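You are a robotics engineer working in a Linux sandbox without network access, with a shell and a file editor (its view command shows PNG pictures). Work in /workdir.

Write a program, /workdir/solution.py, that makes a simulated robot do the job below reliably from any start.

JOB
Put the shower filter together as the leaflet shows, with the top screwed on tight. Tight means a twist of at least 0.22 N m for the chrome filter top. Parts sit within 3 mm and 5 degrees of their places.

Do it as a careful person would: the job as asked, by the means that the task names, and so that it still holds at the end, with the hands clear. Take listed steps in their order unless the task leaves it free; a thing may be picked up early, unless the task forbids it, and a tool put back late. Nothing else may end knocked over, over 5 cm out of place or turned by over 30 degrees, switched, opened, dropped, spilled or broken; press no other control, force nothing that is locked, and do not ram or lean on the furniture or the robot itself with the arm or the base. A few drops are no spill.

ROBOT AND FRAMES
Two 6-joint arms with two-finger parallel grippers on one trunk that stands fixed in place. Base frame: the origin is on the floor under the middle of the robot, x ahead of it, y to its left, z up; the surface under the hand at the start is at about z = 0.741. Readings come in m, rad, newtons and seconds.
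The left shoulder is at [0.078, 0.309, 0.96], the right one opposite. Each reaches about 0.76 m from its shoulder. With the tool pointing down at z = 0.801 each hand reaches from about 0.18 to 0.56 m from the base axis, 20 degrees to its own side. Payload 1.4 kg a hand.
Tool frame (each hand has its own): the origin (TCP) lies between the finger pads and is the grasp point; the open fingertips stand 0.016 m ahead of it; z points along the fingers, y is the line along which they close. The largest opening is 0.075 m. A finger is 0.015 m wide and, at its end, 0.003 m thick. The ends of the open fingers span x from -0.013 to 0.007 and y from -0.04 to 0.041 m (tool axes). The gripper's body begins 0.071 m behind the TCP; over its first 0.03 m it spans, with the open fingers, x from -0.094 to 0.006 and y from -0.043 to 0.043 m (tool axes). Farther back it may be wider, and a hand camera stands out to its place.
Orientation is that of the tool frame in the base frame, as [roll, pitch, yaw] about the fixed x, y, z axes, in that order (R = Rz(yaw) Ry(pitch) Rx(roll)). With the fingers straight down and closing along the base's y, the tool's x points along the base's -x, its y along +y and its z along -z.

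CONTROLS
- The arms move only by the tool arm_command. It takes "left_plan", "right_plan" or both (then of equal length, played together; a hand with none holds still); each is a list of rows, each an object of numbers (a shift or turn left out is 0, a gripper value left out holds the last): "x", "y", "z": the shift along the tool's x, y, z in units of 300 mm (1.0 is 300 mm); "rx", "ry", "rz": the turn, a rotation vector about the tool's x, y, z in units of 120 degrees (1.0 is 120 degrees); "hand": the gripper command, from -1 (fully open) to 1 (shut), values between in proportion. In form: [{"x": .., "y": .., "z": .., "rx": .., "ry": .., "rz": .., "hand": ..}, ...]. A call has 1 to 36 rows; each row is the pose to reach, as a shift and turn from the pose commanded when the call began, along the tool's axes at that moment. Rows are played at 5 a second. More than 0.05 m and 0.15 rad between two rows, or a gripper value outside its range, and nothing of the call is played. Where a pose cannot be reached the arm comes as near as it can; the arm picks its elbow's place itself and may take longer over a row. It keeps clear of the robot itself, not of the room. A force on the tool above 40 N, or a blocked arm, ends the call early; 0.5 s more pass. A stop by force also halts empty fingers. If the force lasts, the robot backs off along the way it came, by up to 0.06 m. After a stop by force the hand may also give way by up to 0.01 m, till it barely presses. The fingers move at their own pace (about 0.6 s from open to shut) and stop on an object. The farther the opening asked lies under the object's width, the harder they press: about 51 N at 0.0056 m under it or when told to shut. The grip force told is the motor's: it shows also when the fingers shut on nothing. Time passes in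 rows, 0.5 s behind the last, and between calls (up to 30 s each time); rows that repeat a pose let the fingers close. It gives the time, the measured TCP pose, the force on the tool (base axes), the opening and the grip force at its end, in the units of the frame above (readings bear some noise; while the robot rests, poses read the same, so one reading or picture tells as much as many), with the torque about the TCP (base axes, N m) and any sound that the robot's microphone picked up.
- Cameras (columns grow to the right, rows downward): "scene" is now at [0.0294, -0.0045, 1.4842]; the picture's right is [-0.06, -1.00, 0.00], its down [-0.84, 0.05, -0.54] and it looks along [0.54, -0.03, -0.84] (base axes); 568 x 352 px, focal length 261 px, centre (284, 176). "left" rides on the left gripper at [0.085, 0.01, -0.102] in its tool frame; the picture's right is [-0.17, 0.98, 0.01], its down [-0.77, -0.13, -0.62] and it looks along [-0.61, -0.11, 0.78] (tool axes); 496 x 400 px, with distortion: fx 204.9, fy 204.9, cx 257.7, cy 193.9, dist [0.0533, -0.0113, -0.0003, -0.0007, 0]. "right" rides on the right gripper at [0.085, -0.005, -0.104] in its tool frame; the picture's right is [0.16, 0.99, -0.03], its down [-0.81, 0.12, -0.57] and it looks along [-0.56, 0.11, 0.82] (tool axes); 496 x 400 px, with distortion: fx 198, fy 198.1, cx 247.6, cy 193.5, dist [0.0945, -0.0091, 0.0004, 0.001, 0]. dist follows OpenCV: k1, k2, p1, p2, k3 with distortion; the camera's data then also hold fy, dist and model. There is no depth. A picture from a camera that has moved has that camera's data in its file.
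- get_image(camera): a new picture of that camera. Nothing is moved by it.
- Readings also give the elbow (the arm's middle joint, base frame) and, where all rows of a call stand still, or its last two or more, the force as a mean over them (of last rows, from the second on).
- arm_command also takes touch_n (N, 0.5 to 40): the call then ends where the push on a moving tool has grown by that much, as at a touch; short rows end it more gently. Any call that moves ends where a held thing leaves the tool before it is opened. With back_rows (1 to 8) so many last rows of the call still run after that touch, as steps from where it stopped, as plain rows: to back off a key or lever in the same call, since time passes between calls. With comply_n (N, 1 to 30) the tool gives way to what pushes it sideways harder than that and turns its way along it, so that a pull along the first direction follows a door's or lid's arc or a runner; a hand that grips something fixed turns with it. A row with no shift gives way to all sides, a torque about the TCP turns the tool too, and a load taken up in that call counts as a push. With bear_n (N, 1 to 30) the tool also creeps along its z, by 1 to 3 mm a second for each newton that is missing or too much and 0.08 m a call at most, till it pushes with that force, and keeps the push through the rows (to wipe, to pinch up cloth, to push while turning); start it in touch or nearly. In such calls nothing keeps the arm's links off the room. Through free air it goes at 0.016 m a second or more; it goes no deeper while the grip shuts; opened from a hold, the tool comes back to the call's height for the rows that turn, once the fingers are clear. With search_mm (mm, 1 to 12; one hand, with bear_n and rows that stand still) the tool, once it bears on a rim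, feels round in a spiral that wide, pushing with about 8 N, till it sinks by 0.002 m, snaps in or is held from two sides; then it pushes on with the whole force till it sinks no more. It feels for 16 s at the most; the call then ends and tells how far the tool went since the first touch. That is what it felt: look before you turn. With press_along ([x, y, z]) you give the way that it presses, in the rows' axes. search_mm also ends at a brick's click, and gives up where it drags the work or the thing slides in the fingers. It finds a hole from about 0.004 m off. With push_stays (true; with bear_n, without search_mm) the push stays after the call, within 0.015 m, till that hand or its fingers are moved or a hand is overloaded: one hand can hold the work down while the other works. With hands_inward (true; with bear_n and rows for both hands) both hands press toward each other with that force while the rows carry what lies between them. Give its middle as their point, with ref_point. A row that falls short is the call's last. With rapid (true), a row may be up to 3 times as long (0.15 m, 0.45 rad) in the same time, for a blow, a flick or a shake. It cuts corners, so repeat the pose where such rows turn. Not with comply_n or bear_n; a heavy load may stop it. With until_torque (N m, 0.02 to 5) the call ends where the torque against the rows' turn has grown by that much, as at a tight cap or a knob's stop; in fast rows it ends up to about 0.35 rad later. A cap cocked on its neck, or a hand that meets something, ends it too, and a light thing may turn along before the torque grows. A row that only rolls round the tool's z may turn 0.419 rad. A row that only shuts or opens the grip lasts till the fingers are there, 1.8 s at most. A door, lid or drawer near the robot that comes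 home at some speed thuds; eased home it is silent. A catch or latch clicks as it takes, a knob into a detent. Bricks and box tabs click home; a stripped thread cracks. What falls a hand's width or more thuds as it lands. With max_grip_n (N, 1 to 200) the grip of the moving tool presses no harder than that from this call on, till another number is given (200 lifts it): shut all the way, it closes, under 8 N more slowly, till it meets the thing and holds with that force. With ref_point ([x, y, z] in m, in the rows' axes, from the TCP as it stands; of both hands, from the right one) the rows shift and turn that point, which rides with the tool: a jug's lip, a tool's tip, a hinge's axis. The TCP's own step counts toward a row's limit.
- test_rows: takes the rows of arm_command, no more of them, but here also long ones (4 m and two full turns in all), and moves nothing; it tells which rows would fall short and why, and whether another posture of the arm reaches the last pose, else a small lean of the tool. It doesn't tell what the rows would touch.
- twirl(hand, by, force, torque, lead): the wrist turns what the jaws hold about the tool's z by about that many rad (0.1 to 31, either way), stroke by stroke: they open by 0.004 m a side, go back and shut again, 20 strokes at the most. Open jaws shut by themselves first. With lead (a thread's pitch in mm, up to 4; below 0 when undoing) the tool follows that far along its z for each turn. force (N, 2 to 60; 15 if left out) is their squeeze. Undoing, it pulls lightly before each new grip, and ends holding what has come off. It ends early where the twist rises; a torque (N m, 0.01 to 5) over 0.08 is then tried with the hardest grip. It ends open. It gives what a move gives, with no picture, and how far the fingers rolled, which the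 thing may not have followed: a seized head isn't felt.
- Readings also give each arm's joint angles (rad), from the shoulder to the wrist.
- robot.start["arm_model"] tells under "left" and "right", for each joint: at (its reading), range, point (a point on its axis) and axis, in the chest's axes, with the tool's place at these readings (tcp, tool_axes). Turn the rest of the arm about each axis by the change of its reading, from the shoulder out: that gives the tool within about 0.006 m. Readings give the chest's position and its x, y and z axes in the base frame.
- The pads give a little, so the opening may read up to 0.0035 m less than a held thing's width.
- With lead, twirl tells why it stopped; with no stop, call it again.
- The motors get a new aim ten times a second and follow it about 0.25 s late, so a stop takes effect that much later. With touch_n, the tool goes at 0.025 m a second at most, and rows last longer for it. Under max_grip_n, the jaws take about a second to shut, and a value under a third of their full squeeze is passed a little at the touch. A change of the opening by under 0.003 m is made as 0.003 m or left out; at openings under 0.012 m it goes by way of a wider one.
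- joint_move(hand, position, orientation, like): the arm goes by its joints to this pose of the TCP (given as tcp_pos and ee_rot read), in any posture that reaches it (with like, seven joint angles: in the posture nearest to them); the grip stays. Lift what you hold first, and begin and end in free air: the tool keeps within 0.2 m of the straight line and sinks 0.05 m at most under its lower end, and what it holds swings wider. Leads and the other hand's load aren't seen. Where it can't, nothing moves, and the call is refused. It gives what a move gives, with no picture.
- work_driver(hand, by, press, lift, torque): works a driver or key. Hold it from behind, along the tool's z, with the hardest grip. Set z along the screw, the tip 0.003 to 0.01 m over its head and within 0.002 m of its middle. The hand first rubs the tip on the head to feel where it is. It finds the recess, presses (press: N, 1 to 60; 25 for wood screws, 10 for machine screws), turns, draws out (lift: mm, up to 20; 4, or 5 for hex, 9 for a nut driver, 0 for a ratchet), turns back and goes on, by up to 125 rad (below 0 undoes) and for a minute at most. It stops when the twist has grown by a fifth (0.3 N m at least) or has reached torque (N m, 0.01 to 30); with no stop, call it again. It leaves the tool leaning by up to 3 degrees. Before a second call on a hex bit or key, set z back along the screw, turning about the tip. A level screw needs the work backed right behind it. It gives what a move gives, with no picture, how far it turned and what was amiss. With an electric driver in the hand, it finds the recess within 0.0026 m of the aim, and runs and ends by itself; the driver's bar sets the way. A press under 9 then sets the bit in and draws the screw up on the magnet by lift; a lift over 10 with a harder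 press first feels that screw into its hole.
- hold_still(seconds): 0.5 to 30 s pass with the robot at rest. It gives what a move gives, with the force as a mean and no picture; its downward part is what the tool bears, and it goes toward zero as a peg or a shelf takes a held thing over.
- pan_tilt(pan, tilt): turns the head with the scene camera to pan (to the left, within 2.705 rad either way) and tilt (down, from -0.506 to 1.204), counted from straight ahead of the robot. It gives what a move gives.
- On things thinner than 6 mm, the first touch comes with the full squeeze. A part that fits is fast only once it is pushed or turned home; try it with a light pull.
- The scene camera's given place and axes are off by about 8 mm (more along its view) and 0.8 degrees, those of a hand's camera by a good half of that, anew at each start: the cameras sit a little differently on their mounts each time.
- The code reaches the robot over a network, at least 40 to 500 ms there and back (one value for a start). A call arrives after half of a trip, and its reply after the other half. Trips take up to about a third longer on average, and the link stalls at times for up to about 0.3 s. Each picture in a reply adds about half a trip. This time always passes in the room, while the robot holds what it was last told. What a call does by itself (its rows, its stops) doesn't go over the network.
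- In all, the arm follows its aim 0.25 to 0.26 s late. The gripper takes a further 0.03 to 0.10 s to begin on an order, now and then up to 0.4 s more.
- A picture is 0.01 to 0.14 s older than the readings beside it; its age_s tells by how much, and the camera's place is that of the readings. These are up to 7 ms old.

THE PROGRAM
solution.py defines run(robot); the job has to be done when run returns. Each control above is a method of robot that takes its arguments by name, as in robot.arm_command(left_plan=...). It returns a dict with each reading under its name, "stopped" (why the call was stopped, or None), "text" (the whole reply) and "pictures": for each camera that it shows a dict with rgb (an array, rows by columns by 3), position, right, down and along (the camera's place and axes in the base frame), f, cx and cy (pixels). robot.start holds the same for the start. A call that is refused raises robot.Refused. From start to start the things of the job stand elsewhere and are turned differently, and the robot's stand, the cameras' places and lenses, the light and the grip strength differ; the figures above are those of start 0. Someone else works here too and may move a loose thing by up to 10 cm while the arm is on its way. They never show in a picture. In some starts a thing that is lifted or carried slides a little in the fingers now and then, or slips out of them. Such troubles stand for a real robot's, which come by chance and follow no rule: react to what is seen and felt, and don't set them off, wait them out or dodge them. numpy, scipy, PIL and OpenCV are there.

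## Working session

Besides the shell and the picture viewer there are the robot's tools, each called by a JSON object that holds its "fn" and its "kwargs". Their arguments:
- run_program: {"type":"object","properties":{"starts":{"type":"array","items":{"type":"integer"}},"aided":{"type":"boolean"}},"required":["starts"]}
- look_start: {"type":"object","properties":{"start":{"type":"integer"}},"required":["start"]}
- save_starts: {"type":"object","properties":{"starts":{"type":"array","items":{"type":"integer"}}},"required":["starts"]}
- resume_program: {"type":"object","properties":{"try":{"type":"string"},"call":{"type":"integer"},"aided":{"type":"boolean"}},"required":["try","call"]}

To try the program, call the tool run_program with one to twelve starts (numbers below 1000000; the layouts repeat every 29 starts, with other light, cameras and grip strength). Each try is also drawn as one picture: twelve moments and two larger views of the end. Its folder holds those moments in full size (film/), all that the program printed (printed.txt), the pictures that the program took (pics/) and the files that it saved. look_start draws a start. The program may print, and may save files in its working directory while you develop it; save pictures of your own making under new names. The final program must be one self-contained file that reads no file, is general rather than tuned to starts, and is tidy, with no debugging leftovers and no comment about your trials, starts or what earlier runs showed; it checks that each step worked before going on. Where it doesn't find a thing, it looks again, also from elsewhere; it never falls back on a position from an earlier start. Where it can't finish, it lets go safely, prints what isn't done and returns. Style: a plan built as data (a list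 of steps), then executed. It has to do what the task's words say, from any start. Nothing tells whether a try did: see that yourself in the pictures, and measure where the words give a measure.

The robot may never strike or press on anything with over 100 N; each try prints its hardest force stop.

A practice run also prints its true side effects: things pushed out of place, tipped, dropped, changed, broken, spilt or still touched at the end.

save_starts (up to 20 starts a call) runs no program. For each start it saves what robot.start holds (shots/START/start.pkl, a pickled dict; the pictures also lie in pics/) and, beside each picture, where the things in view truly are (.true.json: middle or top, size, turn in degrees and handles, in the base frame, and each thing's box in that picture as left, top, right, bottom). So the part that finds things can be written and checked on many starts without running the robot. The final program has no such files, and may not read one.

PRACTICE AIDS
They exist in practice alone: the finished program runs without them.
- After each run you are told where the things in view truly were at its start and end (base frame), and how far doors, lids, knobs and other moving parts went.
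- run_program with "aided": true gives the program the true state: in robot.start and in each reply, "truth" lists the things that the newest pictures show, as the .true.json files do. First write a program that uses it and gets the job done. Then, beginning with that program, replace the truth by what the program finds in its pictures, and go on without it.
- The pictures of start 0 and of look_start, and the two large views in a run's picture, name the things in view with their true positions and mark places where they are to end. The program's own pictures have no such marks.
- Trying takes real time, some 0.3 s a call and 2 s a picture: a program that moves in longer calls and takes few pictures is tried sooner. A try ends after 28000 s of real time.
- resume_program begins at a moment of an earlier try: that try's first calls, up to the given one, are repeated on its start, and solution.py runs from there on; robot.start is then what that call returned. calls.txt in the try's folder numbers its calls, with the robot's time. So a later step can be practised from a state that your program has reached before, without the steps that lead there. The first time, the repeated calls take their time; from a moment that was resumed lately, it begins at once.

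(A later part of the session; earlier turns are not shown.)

```bash
cd /workdir && cat src/e_arm.py src/f_world.py
```

```text
# ---------------------------------------------------------------- the arms

JOINTS = [0, 1, 3, 4, 5, 6]                             # the third of the seven readings is no joint
JOINT_MARGIN = np.array([0.05, 0.05, 0.25, 0.05, 0.05, 0.05])
JOINT_STIFFNESS = np.array([80.0, 80, 80, 10, 10, 10])  # N m / rad
ROLL = np.eye(6)[5]
WIDE = 0.075

# How an arm differs from its readings: joint offsets, shift of its base, sag of four joints, seat of its camera.
OFFSETS, SHIFT, SAG, MOUNT = slice(0, 6), slice(6, 9), slice(9, 13), slice(13, 19)
FLAW_GUESS = np.r_[np.zeros(9), -0.035, 0.06, -0.07, -0.07, np.zeros(6)]
FLAW_DOUBT = np.r_[0.02, 0.03, 0.03, 0.05, 0.05, 0.06, [0.012] * 3, 0.02, [0.05] * 3, [0.0007] * 3, [0.004] * 3]
USUAL_LEVERS = np.array([-0.42, -0.22, 0, 0])

# One finger's outline as its camera sees it (tool axes, y from the pad), and the samples on each stretch of it.
FINGER = MM * np.array([[9.1, 20.2, -49.3], [8.1, 6.5, -14.1], [7.2, 2.3, 12.9], [7.2, 0, 14.2],
                        [-4.8, 0, 15.1], [-21.6, 0, -6.2], [-42.1, 0, -38.8]])
FINGER_SAMPLES = (12, 8, 2, 5, 8, 8)
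FINGER_ROOT = MM * np.array([[9, 27, -64], [9, 30, -90], [-60, 0, -70]])
JAW_MIDDLE = MM * np.array([0, 0.6, 0])
FINGERTIPS = MM * np.array([1, 0.6, 14.7])
PALM = MM * np.array(list(itertools.product((-94, -60, -25, 9), (-60, -30, 0, 30, 60), (-65, -110))), float)
CAMERA_BOX = MM * np.array(list(itertools.product((-24, 0, 24), (-24, 0, 24), (3, -22))), float)


def both_fingers(points, opening):
    return [(points + [0, opening / 2, 0]) * [1, side, 1] + JAW_MIDDLE for side in (1, -1)]


def finger_outlines(opening):
    points, tangents = [], []
    for side, corners in zip((1, -1), both_fingers(FINGER, opening)):
        for a, b, count in zip(corners, corners[1:], FINGER_SAMPLES):
            points.append(a + (np.arange(count)[:, None] + 0.5) / count * (b - a))
            tangents.append(np.tile(side * unit(b - a), (count, 1)))
    return np.vstack(points), np.vstack(tangents)


class Load:
    """A part in the fingers, with its pose in the tool's axes."""

    def __init__(self, name, width, *poses):
        self.name, self.width = name, width
        self.squash = 1.0  # its size in the grip, as a share of its own
        self.merit = 1.0   # how well it has lately matched its pictures
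        self.note(*poses)

    def note(self, base, axes, place, tool):
        self.base, self.axes = (base - place) @ tool, tool.T @ axes

    def pose(self, place, tool):
        return place + tool @ self.base, tool @ self.axes


class Arm:
    """One arm. Poses given to it and by it are true ones; joint angles are as the motors read them."""

    def __init__(self, robot, hand):
        self.robot, self.hand = robot, hand
        self.side = 1 if hand == "left" else -1
        model, chest = robot.start["arm_model"][hand], np.array(robot.start["chest position"])
        self.zero = np.array(model["at"])[JOINTS]
        self.limits = np.array(model["range"])[JOINTS].T + [JOINT_MARGIN, -JOINT_MARGIN]
        self.pivots = np.array(model["point"])[JOINTS] + chest
        self.hinges = unit(np.array(model["axis"])[JOINTS])
        self.zero_pose = np.array(model["tcp"]) + chest, frame(model["tool_axes"])
        self.flaws = FLAW_GUESS.copy()
        self.play = np.zeros(6)  # what the latest picture shows of the joints beyond those flaws
        self.told_mount = self.mount = self.white = None
        self.trim = np.zeros(3)  # what is added to a command against the joints' friction
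        self.load = None
        self.take(robot.start)
        self.command = self.chain(self.joints)[:2]

    def take(self, reply):
        pose = reply[self.hand + "_tcp_pos"], Rotation.from_euler("xyz", reply[self.hand + "_ee_rot"]).as_matrix()
        self.joints = self.solve(*pose, np.array(reply[self.hand + "_joint angles"])[JOINTS], free=True)[0]
        self.opening = reply[self.hand + "_opening"]
        self.torque = np.array(reply[self.hand + "_torque"])

    # kinematics

    def chain(self, joints):
        """The tool's place and axes, then each joint's axis and a point on it."""
        rotation, shift, hinges, pivots = np.eye(3), np.zeros(3), [], []
        for hinge, pivot, angle in zip(self.hinges, self.pivots, joints - self.zero):
            hinges.append(rotation @ hinge)
            pivots.append(rotation @ pivot + shift)
            rotation = rotation @ turn(hinge * angle)
            shift = pivots[-1] - rotation @ pivot
        return rotation @ self.zero_pose[0] + shift, rotation @ self.zero_pose[1], np.array(hinges), np.array(pivots)

    def levers(self, joints):
        """How far the tool rises for each radian of each joint."""
        place, _, hinges, pivots = self.chain(joints)
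        return np.cross(hinges, place - pivots)[:, 2]

    def solve(self, place, axes, joints, free=False):
        """The joint angles nearest to a pose, and whether they reach it."""
        for _ in range(40):
            at, facing, hinges, pivots = self.chain(joints)
            error = np.r_[place - at, 0.2 * turn_vector(axes @ facing.T)]
            if length(error) < 1e-5:
                break
            slope = np.c_[np.cross(hinges, at - pivots), 0.2 * hinges]
            step = np.linalg.solve(slope @ slope.T + 1e-4 * np.eye(6), slope @ error)
            joints = joints + step * min(1, 0.4 / abs(step).max())
            joints = joints if free else joints.clip(*self.limits)
        return joints, length(error) < 0.3 * MM

    def sag_levers(self, joints):
        return self.levers(joints)[1:5] - USUAL_LEVERS

    def misreading(self, joints):
        return self.flaws[OFFSETS] + self.play + np.r_[0, self.flaws[SAG] * self.sag_levers(joints), 0]

    def true_chain(self, joints):
        place, axes, hinges, pivots = self.chain(joints + self.misreading(joints))
        return place + self.flaws[SHIFT], axes, hinges, pivots + self.flaws[SHIFT]

    def pose(self):
        return self.true_chain(self.joints)[:2]

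    def heading(self, place):
        """The direction in which this arm stretches out to a place."""
        x, y, _ = place - self.pivots[0]
        return np.arctan2(y, x)

    def posture(self, place, axes):
        """The readings nearest to a true pose, and whether they reach it."""
        joints = self.solve(place, axes, np.array([self.heading(place), 0.6, 1.5, 0.5, 1.57, 0]))[0]
        for _ in range(3):
            read, true = self.chain(joints), self.true_chain(joints)
            joints, reached = self.solve(read[0] + place - true[0], axes @ true[1].T @ read[1], joints)
        return joints, reached

    def camera(self, place, axes):
        shift, twist = self.flaws[MOUNT].reshape(2, 3)
        return place + axes @ (turn(twist) @ self.mount[0] + shift), axes @ turn(twist) @ self.mount[1]

    def hull(self, opening):
        """Points on the fingers, the palm and the camera, in tool axes."""
        return np.vstack([finger_outlines(opening)[0], *both_fingers(FINGER_ROOT, opening), PALM,
                          self.mount[0] + CAMERA_BOX @ self.mount[1].T])

    # seeing

    def photograph(self):
        """A picture from the hand, placed where the camera truly is."""
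        picture = Picture(self.robot.get_image(camera=self.hand)["pictures"][self.hand])
        if self.mount is None:
            self.white = picture.white
            self.find_mount(picture)
        picture.white = self.white
        axes = picture.axes @ self.told_mount[1].T
        self.joints = self.solve(picture.eye - axes @ self.told_mount[0], axes, self.joints, free=True)[0]
        place, axes = self.pose()
        picture.eye, picture.axes = self.camera(place, axes)
        for piece in (FINGER[1:], np.vstack([FINGER[[0, 1, -1]], FINGER_ROOT])):
            for finger in both_fingers(piece, self.opening):
                picture.hide(place + finger @ axes.T)
        picture.hide(place + PALM @ axes.T)
        return picture

    def find_mount(self, picture):
        """Measure how the camera sits on the hand from the outline of the open fingers."""
        place, axes = self.chain(self.joints)[:2]
        self.told_mount = (picture.eye - place) @ axes, axes.T @ picture.axes
        points, tangents = finger_outlines(self.opening)
        move = picture.fit_points(place + points @ axes.T, tangents @ axes.T, picture.eye,
                                  np.diag(np.repeat([0.008, 0.016], 3)), (12, 8, 4, 2, 1.5, 1.5), -np.ones(3) / 3)[0]
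        back = turn(-move[3:])
        self.mount = (picture.eye - back @ move[:3] - place) @ axes, axes.T @ back @ picture.axes

    # moving

    def send(self, poses, opening=None, **options):
        """Play poses, given as the motors read them."""
        for first in range(0, len(poses), 36):
            rows, (origin, facing) = [], self.command
            for place, axes in poses[first:first + 36]:
                values = np.r_[(place - origin) @ facing / 0.3, turn_vector(facing.T @ axes) / np.radians(120)]
                rows.append(dict(zip(("x", "y", "z", "rx", "ry", "rz"), values.tolist())))
                if opening is not None:
                    rows[-1]["hand"] = float(np.clip(1 - 2 * opening / WIDE, -1, 1))
            reply = self.robot.arm_command(**{self.hand + "_plan": rows}, **options)
            self.take(reply)
            stopped = reply["stopped"] or "out of reach" in reply["text"] and "a pose is out of reach"
            self.command = self.chain(self.joints)[:2] if stopped else (place, axes)
            if self.load and self.opening < self.load.width - 6 * MM:
                stopped, self.load = f"the {self.load.name} slipped out of the fingers", None
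            if stopped:
                raise Setback(stopped)

    def follow(self, postures, pace=0.025, rest=1):
        """Go through postures, at most pace metres a row."""
        poses, (origin, facing) = [], self.command
        for joints in postures:
            place, axes = self.chain(joints)[:2]
            twist = turn_vector(facing.T @ axes)
            rows = int(max(length(place - origin) / pace, length(twist) / 0.14)) + 1
            poses += [(origin + (place - origin) * k / rows, facing @ turn(twist * k / rows)) for k in range(1, rows + 1)]
            origin, facing = place, axes
        self.send(poses + poses[-1:] * rest)

    def move(self, place, axes, pace=0.01):
        self.follow([self.posture(place + self.trim, axes)[0]], pace)

    def reach(self, place, axes, within=1.5 * MM, tries=1, pace=0.008):
        """Move to a pose, taking up what the soft joints fall short by; gives what is still missing."""
        for _ in range(tries):
            self.move(place, axes, pace)
            missing = place - self.pose()[0]
            self.trim = (self.trim + 0.85 * missing).clip(-0.016, 0.016)
            if (abs(missing) < within).all():
                break
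        return missing

    def swoop(self, place, axes):
        """Come down to a pose from above and aside, so that friction holds each joint back the same way each time."""
        aside = turn(self.heading(place) * UP)[:, 1]
        path = [(30, 12), (30, 12), (22, 7), (15, 2.5), (7.5, 0), (0, 0)]
        path = [place + self.trim + (up * UP + out * aside) * MM for up, out in path]
        self.follow([self.posture(point, axes)[0] for point in path], pace=0.02)

    def rise(self, height, pace=0.012):
        """Go straight up until the tool is at least this high."""
        place, axes = self.true_chain(self.solve(*self.command, self.joints, free=True)[0])[:2]
        self.follow([self.posture(np.r_[place[:2], max(height + 0.012, place[2])], axes)[0]], pace)

    def bearing(self, joints, force):
        """The posture to command for the tool to stay in this one and press straight down with a force."""
        return joints - force * self.levers(joints) / JOINT_STIFFNESS

    def lag(self):
        """How far each joint is behind its command."""
        return self.solve(*self.command, self.joints, free=True)[0] - self.joints

    def roll(self, angle):
        place, axes = self.command
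        rows = int(abs(angle) / 0.14) + 1
        self.send([(place, axes @ turn(angle * k / rows * UP)) for k in range(1, rows + 1)])

    def relax(self):
        """Stop pressing on whatever the hand bears on."""
        self.follow([self.joints], pace=0.008)

    def open(self, opening=WIDE):
        self.load = None
        self.send([self.command] * 3, opening)

    def shut(self, squeeze):
        self.send([self.command] * 5, 0, max_grip_n=squeeze)
        for _ in range(4):
            before = self.opening
            self.send([self.command] * 2)
            if abs(self.opening - before) < 0.4 * MM:
                break

    def rest_pose(self):
        return np.array([0.27, self.side * 0.42, 0.97]), tool_axes(self.side * 0.5, 0.15)

    def reset(self):
        """Go to the rest pose by the joints, which also makes the commanded pose known."""
        place, axes = self.rest_pose()
        try:
            self.take(self.robot.joint_move(hand=self.hand, position=place.tolist(),
                                            orientation=Rotation.from_matrix(axes).as_euler("xyz").tolist()))
            self.command = place, axes
        except self.robot.Refused:
            self.move(place, axes, pace=0.025)


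# ---------------------------------------------------------------- what is where

TILE = 0.05
TILES = np.array([(x, y, 0) for x in np.arange(0.26, 0.69, TILE) for y in np.arange(-0.5, 0.51, TILE)])
TRAY_FLOOR, TRAY_RIM = 6.2 * MM, 13.1 * MM
JOINT_PLAY = 0.003  # rad, anew in each picture
KEPT = [0, 1, 2, 3, 4]  # a round part's turn about its own axis tells nothing


@dataclass(eq=False)
class Spot:
    """Where a part stands until something moves it."""
    base: np.ndarray
    level: float  # its likely height over the table
    doubt: float  # of that height


class Sighting:
    """A match, kept in the camera's axes."""

    def __init__(self, spot, part, match, picture, scale):
        self.spot, self.trust = spot, 1.0
        ray = (match.base - picture.eye) @ picture.axes
        self.ray, self.axis = ray / scale, match.axes[:, 2] @ picture.axes
        pixel = length(ray) / picture.focal[0]
        stretch = ray * (0.004 + 0.2 * pixel / (part.shape.radius * MM))
        both = block_diag(picture.axes, picture.axes)
        self.noise = both.T @ match.spread @ both + block_diag(
            np.outer(stretch, stretch) + (0.4 * pixel) ** 2 * UPRIGHT, 0.015 ** 2 * UPRIGHT)


class World:
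    """The parts' places and size, the table's height and the arms' flaws, all fitted to the pictures so far."""

    def __init__(self, arms):
        self.arms, self.parts = arms, dict(PARTS)
        self.scale, self.table = 1.02, NOMINAL_TABLE
        self.spots, self.views = {}, []

    def size(self, nominal):
        return nominal * self.scale * MM

    def new_spot(self, name, base):
        """The foot stands on the table. The others start in trays, but once moved may be anywhere."""
        moved = name != "foot" and any(name in sightings for _, _, sightings in self.views)
        level = {"foot": 0, "washer": TRAY_RIM}.get(name, TRAY_FLOOR)
        self.spots[name] = Spot(base, TRAY_FLOOR, 6 * MM) if moved else Spot(base, level, 0.5 * MM)
        return self.spots[name]

    def obstacles(self, but=None):
        """The standing parts as upright cylinders: the middle of the upper face, and the radius."""
        shapes = [(spot.base, self.parts[name].shape) for name, spot in self.spots.items() if name != but]
        return [(base + self.size(shape.height) * UP, self.size(shape.radius)) for base, shape in shapes]

    def room(self, points, but):
        """The least distance of these points from the parts."""
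        return min((np.maximum(length((points - top)[:, :2]) - radius, points[:, 2] - top[2]).min()
                    for top, radius in self.obstacles(but)), default=1)

    def headroom(self, points):
        """How far these points could sink before one of them comes near a part or a tray."""
        floor = np.full(len(points), self.table + TRAY_RIM)
        for top, radius in self.obstacles():
            floor = np.maximum(floor, top[2] * (length((points - top)[:, :2]) < radius + 0.018))
        return (points[:, 2] - floor).min()

    def look(self, arm, wanted=()):
        """Take a picture and learn from it. Gives the names of the parts in it, and the picture.

        Wanted parts that aren't where they were are sought all over the table.
        """
        picture, sightings = arm.photograph(), {}
        if arm.load:
            self.check_load(arm, picture)
        clear = picture.clear.copy()
        earlier = sum(view[0] is arm for view in self.views)
        slack = max(0.032 / (1 + earlier), 0.008)
        for name, part in self.parts.items():
            spot, match = self.spots.get(name), None
            if spot and picture.shows(spot.base):
                match = picture.search(part, self.scale, [spot.base], 1.5 * slack, slack)
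                match = match if match.merit > 0.55 else None
            tiles = [tile for tile in TILES + (self.table + TRAY_FLOOR) * UP if picture.shows(tile)]
            if not match and name in wanted and tiles:
                match = picture.search(part, self.scale, tiles, TILE / 2, slack)
                match = match if match.merit > 0.75 else None
                spot = match and self.new_spot(name, match.base)
            if match:
                self.spots[name] = spot
                picture.hide(part.shape.outline(match.base, match.axes, self.scale, picture.eye)[0])
                if not sightings:
                    self.views.append((arm, arm.joints, sightings))
                sightings[name] = Sighting(spot, part, match, picture, self.scale)
                if earlier < 2:
                    self.adjust(picture)
        if sightings:
            self.adjust(picture)
        picture.clear = clear
        return set(sightings), picture

    def check_load(self, arm, picture):
        """Measure how the load sits in the fingers: it can slide along the pads and swing between them."""
        load, (place, tool) = arm.load, arm.pose()
        part, scale = replace(self.parts[load.name], mark=(), tint=0), self.scale * load.squash
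        pivot, (base, axes) = place - 5 * MM * tool[:, 0], load.pose(place, tool)
        doubt = block_diag(0.15 * MM * tool.T, tool.T * [[0.002], [0.01], [0.002]])
        doubt[4, :3] = np.cross(doubt[4, 3:], base - pivot)
        match = picture.best_fit(part, scale, [(1, base, axes)], doubt)
        if match.merit < 0.88 * load.merit:
            shifts, leads = patch(14 * MM, MM, tool[:, 0], tool[:, 2]), []
            for angle in np.arange(-0.9, 0.91, 0.05):
                swing = turn(angle * tool[:, 1])
                swung = pivot + swing @ (base - pivot)
                merits = picture.merit(part, swung, swing @ axes, scale, shifts) - 10 * length(shifts) - 0.2 * abs(angle)
                leads.append((merits.max(), swung + shifts[merits.argmax()], swing @ axes))
            moved = picture.best_fit(part, scale, leads, doubt)
            match = moved if moved.merit > 1.15 * match.merit else match
        load.merit = max(match.merit, 0.95 * load.merit)
        if match.merit > 0.45:
            load.note(match.base, match.axes, place, tool)
        if part.shape.solids:
            picture.hide(part.shape.outline(*load.pose(place, tool), scale, picture.eye)[0])

    def equations(self, arm, joints, sightings, columns):
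        """For one picture: what its sightings miss by, how that changes with the unknowns, and their noise."""
        place, axes, hinges, pivots = arm.true_chain(joints)
        eye, facing = arm.camera(place, axes)
        both, levers = block_diag(facing, facing)[KEPT], arm.sag_levers(joints)[:, None]
        misses, slopes, noises = [], np.zeros((len(sightings), 5, columns[None].stop)), []
        for slope, sighting in zip(slopes, sightings.values()):
            ray = facing @ sighting.ray
            base = eye + self.scale * ray
            by_joint = np.c_[np.cross(hinges, base - pivots), hinges]
            by_mount = np.block([[axes.T, 0 * axes], [np.cross(axes.T, base - place), axes.T]])
            slope[:, columns[arm]] = np.vstack([by_joint, np.eye(3, 6), levers * by_joint[1:5], by_mount]).T[KEPT]
            slope[:3, columns[sighting.spot]] = -UPRIGHT
            slope[:3, columns[None].start] = ray
            misses.append(np.r_[sighting.spot.base - base, levelling(facing @ sighting.axis)][KEPT])
            noises.append(both @ sighting.noise @ both.T / sighting.trust)
        return np.concatenate(misses), np.vstack(slopes), noises

    def adjust(self, picture):
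        """Refit everything by robust least squares, and put the latest picture's camera in its place."""
        spots = list(dict.fromkeys(s.spot for _, _, sightings in self.views for s in sightings.values()))
        ends = np.cumsum([0] + [len(FLAW_GUESS)] * len(self.arms) + [3] * len(spots) + [2])
        columns = {key: slice(a, b) for key, a, b in zip([*self.arms, *spots, None], ends, ends[1:])}
        unknown = np.eye(ends[-1])
        for arm in self.arms:
            arm.play = np.zeros(6)
        for _ in range(3):
            priors = [(unknown[-2], 1.02 - self.scale, 0.05), (unknown[-1], NOMINAL_TABLE - self.table, 0.006)]
            for arm in self.arms:
                priors += zip(unknown[columns[arm]], FLAW_GUESS - arm.flaws, FLAW_DOUBT)
            for spot in spots:
                miss = self.table + spot.level - spot.base[2]
                priors.append((unknown[columns[spot]][2] - unknown[-1], miss, spot.doubt))
            slope, miss, doubt = map(np.array, zip(*priors))
            normal, pull, pictures = slope.T / doubt ** 2 @ slope, slope.T / doubt ** 2 @ miss, []
            for arm, joints, sightings in self.views:
                miss, slope, noises = self.equations(arm, joints, sightings, columns)
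                by_play = slope[:, columns[arm]][:, OFFSETS] * JOINT_PLAY
                weight = np.linalg.inv(block_diag(*noises) + by_play @ by_play.T)
                normal, pull = normal + slope.T @ weight @ slope, pull + slope.T @ weight @ miss
                pictures.append((sightings, miss, slope, noises, weight))
            change = np.linalg.solve(normal, pull)
            for sightings, miss, slope, noises, weight in pictures:
                strain = weight @ (miss - slope @ change)
                for sighting, noise, own in zip(sightings.values(), noises, strain.reshape(-1, 5)):
                    sighting.trust = 1 / (1 + (own @ noise @ own / sighting.trust / 15) ** 2)
            for each in self.arms:
                each.flaws = each.flaws + change[columns[each]]
            for spot in spots:
                spot.base = spot.base + change[columns[spot]]
            self.scale, self.table = self.scale + change[-2], self.table + change[-1]
        arm.play = JOINT_PLAY * by_play.T @ strain
        picture.eye, picture.axes = arm.camera(*arm.pose())
```

```bash
cd /workdir && cat src/g_job.py
```

```text
# ---------------------------------------------------------------- the job

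# Where the left hand looks from (the right one mirrors it): x, y, z, heading, lean.
LOOKOUTS = [(0.39, 0.20, 0.97, -0.15, 0.05), (0.42, 0.08, 0.94, 0.45, 0.15),
            (0.44, 0.31, 0.94, -0.70, 0.10), (0.35, 0.14, 0.93, -0.30, 0.35)]
FAR_LOOKOUTS = [(0.30, 0.08, 0.97, -0.7, 0.0), (0.33, 0.36, 0.97, 0.2, 0.0), (0.50, 0.15, 0.93, -0.3, 0.3)]
WORK_SPOTS = [(0.325, 0), (0.31, 0), (0.31, 0.03), (0.31, -0.03), (0.29, 0)]
CLEARANCE = 0.026     # over things on the way, most of which a rising arm lags by
FINGER_ROOM = 0.016   # how much wider than a part the fingers open
LEAN = 0.35           # keeps the rod clear of the palm
NUDGES = [0, 2, -2, 0, 3.5, -3.5]  # mm along the line of sight, where the camera judges worst
STROKE = 1.6          # rad either way
PRESS = 20            # N on the top, so that the foot doesn't turn along on the table
TILT = 0.72           # of the filter between the two hands
TIGHT = 0.45          # N m as read, of which up to 0.12 is the wrist's own friction


class Job:
    def __init__(self, robot):
        self.robot = robot
        self.left, self.right = self.arms = Arm(robot, "left"), Arm(robot, "right")
        self.world = World(self.arms)
        self.panels = {2: "washer", 6: "shell", 7: "top"}
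        self.levels = {}  # of the parts that are on the foot, mm over its base

    # getting about

    def travel(self, arm, place, axes):
        """Go to a pose, over whatever is on the way, with the other arm out of the way."""
        for other in self.arms:
            if other is not arm:
                self.park(other)
        self.cross(arm, place, axes)

    def park(self, arm):
        if length(arm.pose()[0] - arm.rest_pose()[0]) > 0.06:
            self.cross(arm, *arm.rest_pose())

    def cross(self, arm, place, axes):
        hull, (origin, facing) = arm.hull(arm.opening), arm.pose()
        if arm.load:
            rim = self.world.size(self.world.parts[arm.load.name].shape.radius) * circle(8)
            hull = np.vstack([hull, arm.load.base + rim @ arm.load.axes.T])
        twist = turn_vector(facing.T @ axes)
        shares = np.linspace(0, 1, 2 + int(max(length(place - origin) / 0.024, length(twist) / 0.13)))
        way = [(origin + (place - origin) * share, facing @ turn(twist * share)) for share in shares]
        height = CLEARANCE + max(at[2] - self.world.headroom(at + hull @ tool.T) for at, tool in way)
        way = [(np.r_[at[:2], max(at[2], height)], tool) for at, tool in way] + [(place, axes)]
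        arm.follow([arm.posture(*pose)[0] for pose in way])
        arm.trim = np.array([0, 0, -4 * MM])

    def search(self, names, lookouts, thorough=False):
        """Look for parts from one place after another, until they are found or, if thorough, from all."""
        for arm, (x, y, z, heading, lean) in itertools.product(self.arms, lookouts):
            missing = [name for name in names if name not in self.world.spots]
            if missing or thorough:
                self.travel(arm, np.array([x, arm.side * y, z]), tool_axes(arm.side * heading, lean))
                self.world.look(arm, missing)

    def spot(self, name):
        self.search([name], LOOKOUTS[:3])
        self.search([name], FAR_LOOKOUTS)
        if name not in self.world.spots:
            raise Setback(f"the {name} is nowhere to be seen")
        return self.world.spots[name]

    def watch(self, arm, name):
        """Look at a part that should be before the hand; it is a setback if it has gone from there."""
        before = self.world.spots[name].base
        seen, picture = self.world.look(arm, [name])
        if name not in seen:
            del self.world.spots[name]
        if name not in seen or length(self.world.spots[name].base - before) > 0.015:
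            raise Setback(f"the {name} is no longer where it was")
        return picture

    # handling one part

    def holder(self, name):
        return next((arm for arm in self.arms if arm.load and arm.load.name == name), None)

    def opening_for(self, name):
        return min(self.world.size(PARTS[name].width) + FINGER_ROOM, WIDE) if name != "foot" else 0.05

    def grip_place(self, name, base, axes):
        corner = 6 * MM * abs(axes[2, 0])  # a leaning fingertip's corner is this much lower than its middle
        return base + (PARTS[name].fingertips * MM + corner) * UP - axes @ FINGERTIPS

    def choose_grip(self, name):
        """The arm and tool axes that reach a part with room around the hand."""
        base, choices = self.spot(name).base, []
        for arm, swing, lean in itertools.product(self.arms, np.arange(-1.2, 1.3, 0.2), (LEAN, 0.5, 0.65)):
            axes = tool_axes(arm.heading(base) + swing, lean)
            place = self.grip_place(name, base, axes)
            room = self.world.room(place + arm.hull(self.opening_for(name)) @ axes.T, but=name)
            cost = max(0, 12 - room / MM) + 2 * abs(swing) + 8 * lean + 10 * length(base - arm.pivots[0])
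            choices.append((cost, arm, place, axes))
        for _, arm, place, axes in sorted(choices, key=lambda choice: choice[0]):
            beyond = 0.012 * unit(place - arm.pivots[0])
            if all(arm.posture(place + beyond + height * UP, axes)[1] for height in (0, 0.05)):
                return arm, axes
        raise Setback(f"the {name} is out of reach")

    def close_in(self, arm, place, axes):
        """Bring the open fingers around something, the last of the way in a step of its own."""
        arm.reach(place + 6 * MM * unit(arm.pose()[0] - place), axes)
        if length(arm.reach(place, axes, within=1.2 * MM, tries=3)) > 5 * MM:
            raise Setback(f"something is in the way of the {arm.hand} fingers")

    def grip(self, arm, width, squeeze):
        """Shut the fingers on something of this nominal width."""
        arm.shut(squeeze)
        if not -6 * MM < arm.opening - self.world.size(width) < 3 * MM:
            raise Setback(f"the {arm.hand} fingers didn't get the hold they should")

    def pick(self, name):
        arm, axes = self.choose_grip(name)
        part, spots = self.world.parts[name], self.world.spots
        over = (self.world.size(part.shape.height) - part.fingertips * MM) * UP
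        back = 0.03 * unit(axes[:, 2] * [1, 1, 0])
        self.travel(arm, self.grip_place(name, spots[name].base, axes) + over + 0.035 * UP - back, axes)
        self.watch(arm, name)
        arm.reach(self.grip_place(name, spots[name].base, axes) + over + 0.008 * UP, axes, 3 * MM, tries=2)
        self.watch(arm, name)
        arm.open(self.opening_for(name))
        self.close_in(arm, self.grip_place(name, spots[name].base, axes), axes)
        self.watch(arm, name)
        self.grip(arm, part.width, part.squeeze)
        load = arm.load = Load(name, arm.opening, spots.pop(name).base, UPRIGHT, *arm.pose())
        load.base[1] = JAW_MIDDLE[1]
        if name == "washer":  # the rubber gives, which would make it seem farther off than it is
            picture, base = arm.photograph(), load.pose(*arm.pose())[0]
            match = picture.search(part, self.world.scale, [base], 3 * MM, 4 * MM)
            load.squash = np.clip(length(base - picture.eye) / length(match.base - picture.eye), 0.95, 1)
        arm.rise(arm.pose()[0][2] + 0.015, pace=0.006)
        self.world.look(arm)
        return arm

    def upright_at(self, arm, base):
        """The tool's pose that has its load upright with its base there."""
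        axes = tool_axes(arm.heading(base), LEAN)
        axes = turn(levelling(axes @ arm.load.axes[:, 2])) @ axes
        return base - axes @ arm.load.base, axes

    def let_go(self, arm):
        arm.relax()
        arm.open()

    def stand(self, arm):
        """Stand the load on a free place that both hands reach, and see that it stays."""
        name = arm.load.name
        bases = [np.array([x, y, self.world.table]) for x, y in WORK_SPOTS]
        base = max(bases, key=lambda base: min(self.world.room(base[None], but=name), 0.075))
        self.travel(arm, *self.upright_at(arm, base + 0.022 * UP))
        self.world.look(arm)
        arm.reach(*self.upright_at(arm, base + 0.008 * UP), tries=2)
        arm.move(*self.upright_at(arm, base - 0.004 * UP), pace=0.003)
        self.let_go(arm)
        self.world.new_spot(name, base)
        self.inspect(arm, name)

    def inspect(self, arm, name="foot"):
        """Look at a part from its side."""
        base = self.spot(name).base
        heading = np.clip(arm.heading(base) - 0.25 * arm.side, -1.3, 1.3)
        self.travel(arm, base + turn(heading * UP) @ [-0.065, 0, 0.095], tool_axes(heading, 0.5))
        return self.watch(arm, name)

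    # building the stack

    def on_rod(self, level):
        return self.spot("foot").base + self.world.size(level) * UP

    def seat(self, name):
        """The level at which a part comes to rest."""
        below = [level + PARTS[other].shape.height for other, level in self.levels.items() if other != name]
        if name == "top":
            return TOP_LOOSE
        return min(below) if name == "shell" else max(below, default=CUP_FLOOR)

    def note_level(self, name, level):
        self.levels[name] = level
        shape = PARTS["foot"].shape
        for other, at in self.levels.items():
            shape = shape.carrying(PARTS[other].shape, at)
        self.world.parts["foot"] = replace(PARTS["foot"], shape=shape, crispness=0.42)

    def level_seen(self, arm, name):
        """The level at which a part shows on the rod, or None."""
        picture, seat = self.inspect(arm), self.seat(name)
        rises = np.arange(-10, ROD_TIP - seat, 0.5)
        merits = picture.merit(PARTS[name], self.on_rod(seat), UPRIGHT, self.world.scale,
                               self.world.size(rises)[:, None] * UP)
        return seat + rises[merits.argmax()] if merits.max() > 0.3 else None

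    def align(self, arm, level, nudge):
        """Hold the load upright over the rod."""
        for _ in range(5):
            aim = self.on_rod(level) + nudge
            arm.swoop(*self.upright_at(arm, aim))
            arm.trim = arm.trim + 0.9 * (self.upright_at(arm, aim)[0] - arm.pose()[0])
            self.watch(arm, "foot")
            missing = self.on_rod(level) + nudge - arm.load.pose(*arm.pose())[0]
            if length(missing[:2]) < 0.9 * MM and abs(missing[2]) < 3 * MM:
                break

    def thread(self, arm):
        """Start the load onto the rod, or the shell over the cartridges."""
        mouth = self.seat("cartridge") if arm.load.name == "shell" else ROD_TIP
        self.travel(arm, *self.upright_at(arm, self.on_rod(ROD_TIP + 25)))
        self.watch(arm, "foot")
        for nudge in NUDGES:
            nudge = nudge * MM * turn(arm.heading(self.on_rod(0)) * UP)[:, 0]
            self.align(arm, mouth + 6, nudge)
            arm.move(*self.upright_at(arm, self.on_rod(mouth - 12) + nudge), pace=0.004)
            self.world.check_load(arm, arm.photograph())
            beyond = arm.load.pose(*arm.pose())[0] - self.on_rod(mouth)
            if beyond[2] < -6 * MM and length(beyond[:2]) < 5 * MM:
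                return mouth - 12
            arm.rise(arm.pose()[0][2] + 0.02)
            self.world.new_spot("foot", self.on_rod(0))
            self.watch(arm, "foot")
        raise Setback(f"the {arm.load.name} won't go on")

    def lower(self, arm, level):
        """Take the load down from a level as far as the cup lets the fingers and the rod lets the palm."""
        place, axes = self.upright_at(arm, self.on_rod(self.seat(arm.load.name)))
        fingertips = (place + finger_outlines(arm.opening)[0] @ axes.T)[:, 2].min()
        short = max(0, self.on_rod(CUP_RIM + 2)[2] - fingertips, self.on_rod(ROD_TIP)[2] - 0.062 - place[2])
        start = self.upright_at(arm, self.on_rod(level))[0][2] - place[2]
        for height in np.linspace(start, short, 2 + int(abs(start - short) / 0.012))[1:]:
            missing = arm.reach(place + height * UP, axes, pace=0.005)
        for aside in 2 * MM * circle(6):
            if missing[2] < -2.5 * MM:
                missing = arm.reach(place + short * UP + aside, axes, pace=0.005)

    # screwing

    def take_top(self):
        """Grip the top by its rim from straight above, with the wrist wound back."""
        arm = self.right
        axes = tool_axes(arm.heading(self.on_rod(0)), 0, -STROKE)

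        def place():
            return self.grip_place("top", self.on_rod(self.levels["top"]), axes)

        if length(place() - arm.pose()[0]) > 0.012:
            self.travel(arm, place() + 0.06 * UP, axes)
            self.watch(arm, "foot")
            arm.reach(place() + 0.02 * UP, axes, tries=2)
        self.watch(arm, "foot")
        self.close_in(arm, place(), axes)
        self.grip(arm, PARTS["top"].width, 200)

    def stroke(self):
        """Press on the top and turn it as far as the wrist goes; tells whether it still ran freely."""
        arm = self.right
        self.take_top()
        held = arm.joints
        arm.follow([arm.bearing(held, PRESS)], pace=0.006)
        for _ in range(8):
            arm.follow([arm.bearing(held := held + STROKE / 4 * ROLL, PRESS)], rest=0)
            if arm.lag()[5] > 0.03:
                break
        free = arm.lag()[5] <= 0.03
        self.let_go(arm)
        self.note_level("top", max(self.levels["top"] - 1, TOP_HOME))
        self.world.new_spot("foot", self.on_rod(0))
        arm.roll(-STROKE - arm.joints[5])
        return free

    def hold_cup(self):
        """With the left hand, grip the cup of the filter that the right hand holds out."""
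        arm, axes = self.left, tool_axes(-np.pi / 2, np.pi / 2 - TILT)
        base, stance = self.right.load.pose(*self.right.pose())
        for gap in (0.07, 0.05):
            arm.reach(base + self.world.size(19) * stance[:, 2] - gap * axes[:, 2], axes, 3 * MM, tries=2)
            match = arm.photograph().search(self.world.parts["foot"], self.world.scale, [base], 0.015, 0.012, [stance])
            if match.merit < 0.45:
                raise Setback("the left hand doesn't see the filter")
            base, stance = match.base, match.axes
        self.close_in(arm, base + self.world.size(19) * stance[:, 2] - 3 * MM * axes[:, 2], axes)
        self.grip(arm, 60, 200)

    def leave_cup(self):
        self.let_go(self.left)
        place, axes = self.left.pose()
        self.left.move(place - 0.07 * axes[:, 2], axes)

    def wrench(self):
        """Turn the top against the other hand; tells whether it got tight within the wrist's range."""
        arm, twist = self.right, 0
        while twist < TIGHT and arm.joints[5] < arm.limits[1, 5] - 0.2:
            arm.roll(0.12 if twist < 0.2 else 0.04)
            twist = min(-arm.torque @ arm.pose()[1][:, 2], 0.8 * JOINT_STIFFNESS[5] * arm.lag()[5])
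        arm.roll(-arm.lag()[5])
        return twist >= TIGHT

    # the steps of the plan

    def prepare(self):
        for arm in self.arms:
            arm.reset()
            arm.open()
            arm.photograph()

    def read_leaflet(self):
        for pan, tilt in ((0, 0.85), (0.3, 0.7), (-0.3, 0.7), (0.1, 0.55), (-0.1, 1.0)):
            self.robot.pan_tilt(pan=pan, tilt=tilt)
            order = cartridge_order(Picture(self.robot.get_image(camera="scene")["pictures"]["scene"]))
            if order:
                self.panels.update(zip((3, 4, 5), order))
                return
        raise Setback("the leaflet can't be read")

    def survey(self):
        self.search(PARTS, LOOKOUTS, thorough=True)
        for name in PARTS:
            self.spot(name)

    def place_foot(self):
        self.stand(self.holder("foot") or self.pick("foot"))

    def add(self, panel):
        name = self.panels[panel]
        arm = self.holder(name) or self.pick(name)
        self.lower(arm, self.thread(arm))
        self.let_go(arm)
        self.world.new_spot("foot", self.on_rod(0))
        self.note_level(name, self.seat(name))
        level = self.level_seen(arm, name)
        print("level", name, level, self.seat(name))

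    def run_down(self):
        for _ in range(6):
            if not self.stroke():
                break
        print("level", self.level_seen(self.right, "top"))

    def tighten(self):
        arm = self.right
        self.take_top()
        cup = np.r_[WORK_SPOTS[0], self.world.table + 0.052]
        arm.load = Load("foot", arm.opening, self.world.spots.pop("foot").base, UPRIGHT, *arm.pose())
        arm.rise(arm.pose()[0][2] + 0.015, pace=0.006)
        axes = tool_axes(np.pi / 2, TILT, -0.7)
        arm.move(cup + self.world.size(19) * axes[:, 2] - axes @ arm.load.base + 0.01 * UP, axes)
        self.world.look(arm)
        beside = tool_axes(-np.pi / 2, np.pi / 2 - TILT)
        self.cross(self.left, cup - 0.1 * beside[:, 2], beside)
        for _ in range(8):
            self.hold_cup()
            wound = arm.joints[5]
            tight = self.wrench()
            self.leave_cup()
            if tight:
                return
            arm.roll(wound - arm.joints[5])
        raise Setback("the top doesn't get tight")

    def set_down(self):
        self.park(self.left)
        self.right.roll(-self.right.joints[5])
        self.stand(self.right)

    def withdraw(self):
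        for arm in self.arms:
            self.park(arm)

    def recover(self):
        for arm in self.arms:
            if not arm.load:
                self.let_go(arm)
```

```bash
cd /workdir && cat src/h_run.py dev/dbg.py dev/sub.py dev/build.sh
```

```text
# ---------------------------------------------------------------- the plan

PLAN = [
    ("get the arms ready", Job.prepare),
    ("read the leaflet", Job.read_leaflet),
    ("find the parts", Job.survey),
    ("stand the foot where both hands reach it", Job.place_foot),
    ("put in the washer", Job.add, 2),
    ("put on the first cartridge", Job.add, 3),
    ("put on the second cartridge", Job.add, 4),
    ("put on the third cartridge", Job.add, 5),
    ("put on the shell", Job.add, 6),
    ("put on the top", Job.add, 7),
    ("run the top down its thread", Job.run_down),
    ("tighten the top", Job.tighten),
    ("stand the filter on the table", Job.set_down),
    ("take the hands away", Job.withdraw),
]
TRIES = 3


def carry_out(job, what, action, *details):
    for attempt in range(TRIES):
        try:
            if attempt:
                job.recover()
            action(job, *details)
            return True
        except (Setback, job.robot.Refused) as trouble:
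            print(f"{what}: {trouble}")
    return False


def run(robot):
    job = Job(robot)
    for index, step in enumerate(PLAN):
        if not carry_out(job, *step):
            print("Not done:", "; ".join(what for what, *_ in PLAN[index:]))
            return
    print("The filter is together and its top is tight.")


# ================= development only
LOG=[];TR=open('trace.txt','w');S={}
np.set_printoptions(precision=1, suppress=True, linewidth=200)
def tr(*a): print(' '.join(' '.join(map(str,(S['spy'].n,)+a)).replace('[ ','[').split()).replace('[ ','[').replace(' ]',']'),file=TR,flush=True)
class Spy:
    def __init__(s,robot): s.r=robot;s.last=robot.start;s.T={};s.fresh=set();s.note(robot.start);s.n=0
    def note(s,r):
        if 'truth' in r: s.fresh=set()
        for t in r.get('truth',[]):
            for k in ('foot','washer','mineral','cotton','carbon','shell','top','leaflet'):
                if k in t['name']: s.T[k]=t;s.fresh.add(k)
    def __getattr__(s,n):
        a=getattr(s.r,n)
        if n in('start','Refused'): return a
        def f(**k):
            s.n+=1;r=a(**k)
            if n=='get_image':
                s.note(r);d=dict(r['pictures'][k['camera']]);d['rgb']=cv2.imencode('.png',np.asarray(d['rgb']))[1]
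                LOG.append(dict(n=s.n,cam=k['camera'],data=d,T=dict(s.T),seen=set(s.fresh),read={k:v for k,v in s.last.items() if k not in('pictures','text','truth','arm_model')}))
            elif 'clock' in r:
                s.last=r
                for l in r['text'].split('\n'):
                    if not l.startswith(('left_','right_','clock','chest','head','left joints','right joints')): tr('  >',l[:220])
            return r
        return f
def wrap(cls,name,after=None,before=None):
    old=getattr(cls,name)
    def new(self,*a,**k):
        if before: before(self,*a,**k)
        r=old(self,*a,**k)
        if after: after(self,r,*a,**k)
        return r
    setattr(cls,name,new)
def pname(part):
    c=[k for k,v in PARTS.items() if v.shape is part.shape]
    return c[0] if c else 'stack'
def on_fit(p,m,part,scale,leads,*a):
    LOG[-1].setdefault('fits',[]).append(dict(name=pname(part),px=p.project(part.shape.outline(m.base,m.axes,scale,p.eye)[0]),merit=m.merit,support=m.support,shown=m.shown,base=m.base,axes=m.axes,eye=p.eye,cam=p.axes,scale=scale,white=p.white))
wrap(Picture,'best_fit',on_fit)
def fits(only=None): return ' '.join('%s%d'%(f['name'][:3],f['merit']*100) for f in LOG[-1].get('fits',[]) if not only or f['name'] in only)
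def rel(w,arm):
    T=S['spy'].T;o=''
    if arm.load:
        b,ax=arm.load.pose(*arm.pose());n=arm.load.name;o=' L%s op%.1f'%(arm.load.base*1000,arm.opening*1000)+(' q%.3f'%arm.load.squash if n=='washer' else '')+' t%.1f'%np.degrees(length(levelling(ax[:,2])))
        if n in T: o+='/T%s'%T[n]['tilt']
        if 'foot' in w.spots:
            e=b-w.spots['foot'].base
            if length(e[:2])<0.03:
                o+=' est %s'%(e*1000)
                if {n,'foot'}<=S['spy'].fresh: o+=' true %s ft%s'%(np.r_[np.subtract(T[n]['centre'],T['foot']['centre'])[:2],T[n]['centre'][2]-T[n]['size'][2]/2-T['foot']['foot_top_z'][0]]*1000,T['foot']['tilt'])
    return o
def on_look(w,r,arm,wanted=()): tr('   look',arm.hand[0],fits(list(wanted)+['stack']*('foot' in wanted)+([arm.load.name,'stack'] if arm.load else [])),'s%.3f'%w.scale,rel(w,arm))
wrap(World,'look',on_look)
wrap(Arm,'reach',lambda a,r,*x,**k:tr('   reach',r*1000,a.trim*1000))
wrap(Arm,'shut',lambda a,r,*x:tr('   shut %.1f'%(a.opening*1000),S['spy'].last[a.hand+'_finger_force']))
wrap(Arm,'lag',lambda a,r:S.get('ln')!=S['spy'].n and (S.update(ln=S['spy'].n),tr('   q6 %.2f lag %.0f tq %.2f'%(a.joints[5],r[5]*1000,-a.torque@a.pose()[1][:,2]),S['spy'].last[a.hand+'_wrist_force'],'%.1f'%(a.opening*1000))))
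for _n in ('pick','stand','align','lower','inspect','stroke','hold_cup','wrench','recover'): wrap(Job,_n,before=lambda j,*a,_n=_n:tr(' ',_n,*[x for x in a if isinstance(x,str)]))
wrap(Job,'thread',lambda j,r,arm:tr('  threaded',fits(),rel(j.world,arm)))
def tsay(*names):
    T=S['spy'].T
    return ' '.join('%s%s t%s y%s'%(n[:3],np.r_[np.subtract(T[n]['centre'],T['foot']['centre'] if n!='foot' else 0)[:2],T[n]['foot_top_z'][0]-(T['foot']['foot_top_z'][0] if n!='foot' else 0)]*1000,T[n]['tilt'],T[n]['yaw']) for n in names if n in T and 'foot' in T)
wrap(Job,'level_seen',lambda j,r,arm,name:tr('  level',name,r,'seat',j.seat(name),tsay(name,'foot')))
wrap(Job,'stroke',lambda j,r:tr('  stroked',r,tsay('top','foot')))
LAGS=[]
def on_send(a,r,poses,*x,**k):
    q=a.joints;Q=[]
    for p in poses[::-1]: q=a.solve(*p,q,free=True)[0];Q.append(q)
    LAGS.append((S['spy'].n,a.hand,np.array(Q[::-1]),a.joints,a.levers(a.joints),a.load and a.load.name))
wrap(Arm,'send',on_send)
_carry=carry_out
def save(job):
    import pickle,copy
    rb=job.robot;job.robot=job.left.robot=job.right.robot=None
    def plain(o,memo={}):
        if isinstance(o,(Job,Arm,World,Spot,Sighting,Load,Part,Shape)):
            if id(o) not in ids: ids[id(o)]=None;ids[id(o)]=(type(o).__name__,plain(vars(o)))
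            return ('@',id(o))
        if isinstance(o,dict): return {k:plain(v) for k,v in o.items()}
        if isinstance(o,(list,tuple)): return type(o)(plain(v) for v in o)
        return o
    ids={};root=plain(job);S.setdefault('states',{})[S['spy'].n]=pickle.dumps((root,ids));job.robot=job.left.robot=job.right.robot=rb
def carry_out(job,what,*a):
    tr('STEP',what,'clock %.0f'%S['spy'].last['clock']);S['job']=job;save(job);return _carry(job,what,*a)
_init=Setback.__init__
Setback.__init__=lambda s,*a:(_init(s,*a),tr('  SETBACK',*a,tsay(*[n for n in PARTS if n in a[0]])))[0]
_run=run
def run(robot):
    import pickle,time
    S['spy']=robot=Spy(robot);t=time.time()
    try: _run(robot)
    finally:
        tr('END',tsay(*PARTS),'scale %.3f'%S['job'].world.scale,'true %.3f'%(robot.T['foot']['size'][2]/.104) if 'foot' in robot.T else '','real %.0f cpu %.0f'%(time.time()-t,time.process_time()))
        pickle.dump((LOG,{k:v for k,v in robot.start.items() if k!='pictures'}),open('log.pkl','wb'));pickle.dump(S['states'],open('states.pkl','wb'));pickle.dump(LAGS,open('lags.pkl','wb'));TR.close()
def sub(f,*pairs):
    import glob
    f=glob.glob(f'/workdir/src/{f}_*.py')[0] if len(f)==1 else f
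    s=open(f).read()
    for a,b in zip(pairs[::2],pairs[1::2]):
        assert s.count(a)>=1,a
        s=s.replace(a,b)
    open(f,'w').write(s)
def setdef(f,name,new):
    import glob,re
    f=glob.glob(f'/workdir/src/{f}_*.py')[0];s=open(f).read()
    m=re.search(r'^    def '+name+r'\(.*?(?=^    def |^    # |^\S|\Z)',s,re.S|re.M);old=m.group(0)
    tail=old[len(old.rstrip('\n')):]
    open(f,'w').write(s[:m.start()]+(new.strip('\n')+tail if new else '')+s[m.end():])
cd /workdir; cat src/[a-h]_*.py > dev/core.py; cat dev/core.py dev/dbg.py > solution.py; python3 -m py_compile solution.py
```

```bash
cd /workdir && ls runs | tail -8 && ls runs/025_start7 && grep -E "STEP|SETBACK|END|stroke|level" runs/025_start7/trace.txt && head -30 runs/025_start7/calls.txt
```

```text
021_start9
022_start6
023_start6
023_start7
024_start6
024_start7
025_start6
025_start7
calls.txt
film
film.png
lags.pkl
log.pkl
pics
printed.txt
solution.py
states.pkl
trace.txt
0 STEP get the arms ready clock 0
6 STEP read the leaflet clock 5
8 STEP find the parts clock 7
25 STEP stand the foot where both hands reach it clock 53
48 STEP put in the washer clock 91
82 level washer 20.0 seat 20.0 was[0. -1. 21.] t0 y105.0 foo[328. 0. 743.] t0 y5.0
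82 STEP put on the first cartridge clock 144
116 level carbon 24.8 seat 24.8 car[1. 1. 27.] t0 y-70.0 foo[321. -6. 742.] t0 y11.0
116 STEP put on the second cartridge clock 199
145 level mineral 46.1 seat 46.1 min[0. 0. 50.] t0 y-6.0 foo[322. -6. 742.] t0 y11.0
145 STEP put on the third cartridge clock 244
173 level cotton 67.9 seat 67.4 cot[0. 0. 73.] t0 y-117.0 foo[322. -6. 742.] t0 y11.0
173 STEP put on the shell clock 286
178 SETBACK the shell is no longer where it was she[276. -189. 7.] t0 y-164.0
217 level shell 24.3 seat 24.8 she[1. 0. 27.] t3 y-123.0 foo[321. -5. 742.] t0 y10.0
217 STEP put on the top clock 370
247 level top None seat 92.0 top[0. 0. 98.] t0 y79.0 foo[321. -6. 742.] t0 y10.0
247 STEP run the top down its thread clock 414
247 stroke
262 stroked False top[0. 0. 98.] t0 y79.0 foo[321. -6. 742.] t0 y10.0
264 level top 89.5 seat 92.0 top[0. 0. 98.] t0 y46.0 foo[319. -3. 742.] t0 y16.0
264 STEP tighten the top clock 445
510 STEP stand the filter on the table clock 731
521 STEP take the hands away clock 753
522 END was[0. 1. 21.] t0 y-45.0 min[1. 0. 50.] t0 y-167.0 car[0. 1. 27.] t0 y135.0 cot[0. 0. 73.] t0 y86.0 foo[331. -4. 742.] t0 y-145.0 top[0. 0. 93.] t0 y-51.0 she[1. 0. 27.] t0 y83.0 scale 1.061 true 1.077 real 3943 cpu 45
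1 1.3 s joint_move
2 2.6 s arm_command
3 2.8 s get_image
4 4.0 s joint_move
5 5.3 s arm_command
6 5.5 s get_image
7 6.9 s pan_tilt
8 7.1 s get_image
9 11.1 s arm_command
10 11.2 s get_image
11 26.6 s arm_command
12 26.7 s get_image
13 31.4 s arm_command
14 31.7 s get_image
15 34.8 s arm_command
16 35.0 s get_image
17 39.1 s arm_command
18 42.6 s arm_command
19 42.8 s get_image
20 45.9 s arm_command
21 46.0 s get_image
22 49.7 s arm_command
23 49.8 s get_image
24 53.0 s arm_command
25 53.2 s get_image
26 57.3 s arm_command
27 62.1 s arm_command
28 62.3 s get_image
29 64.6 s arm_command
30 65.7 s arm_command
```

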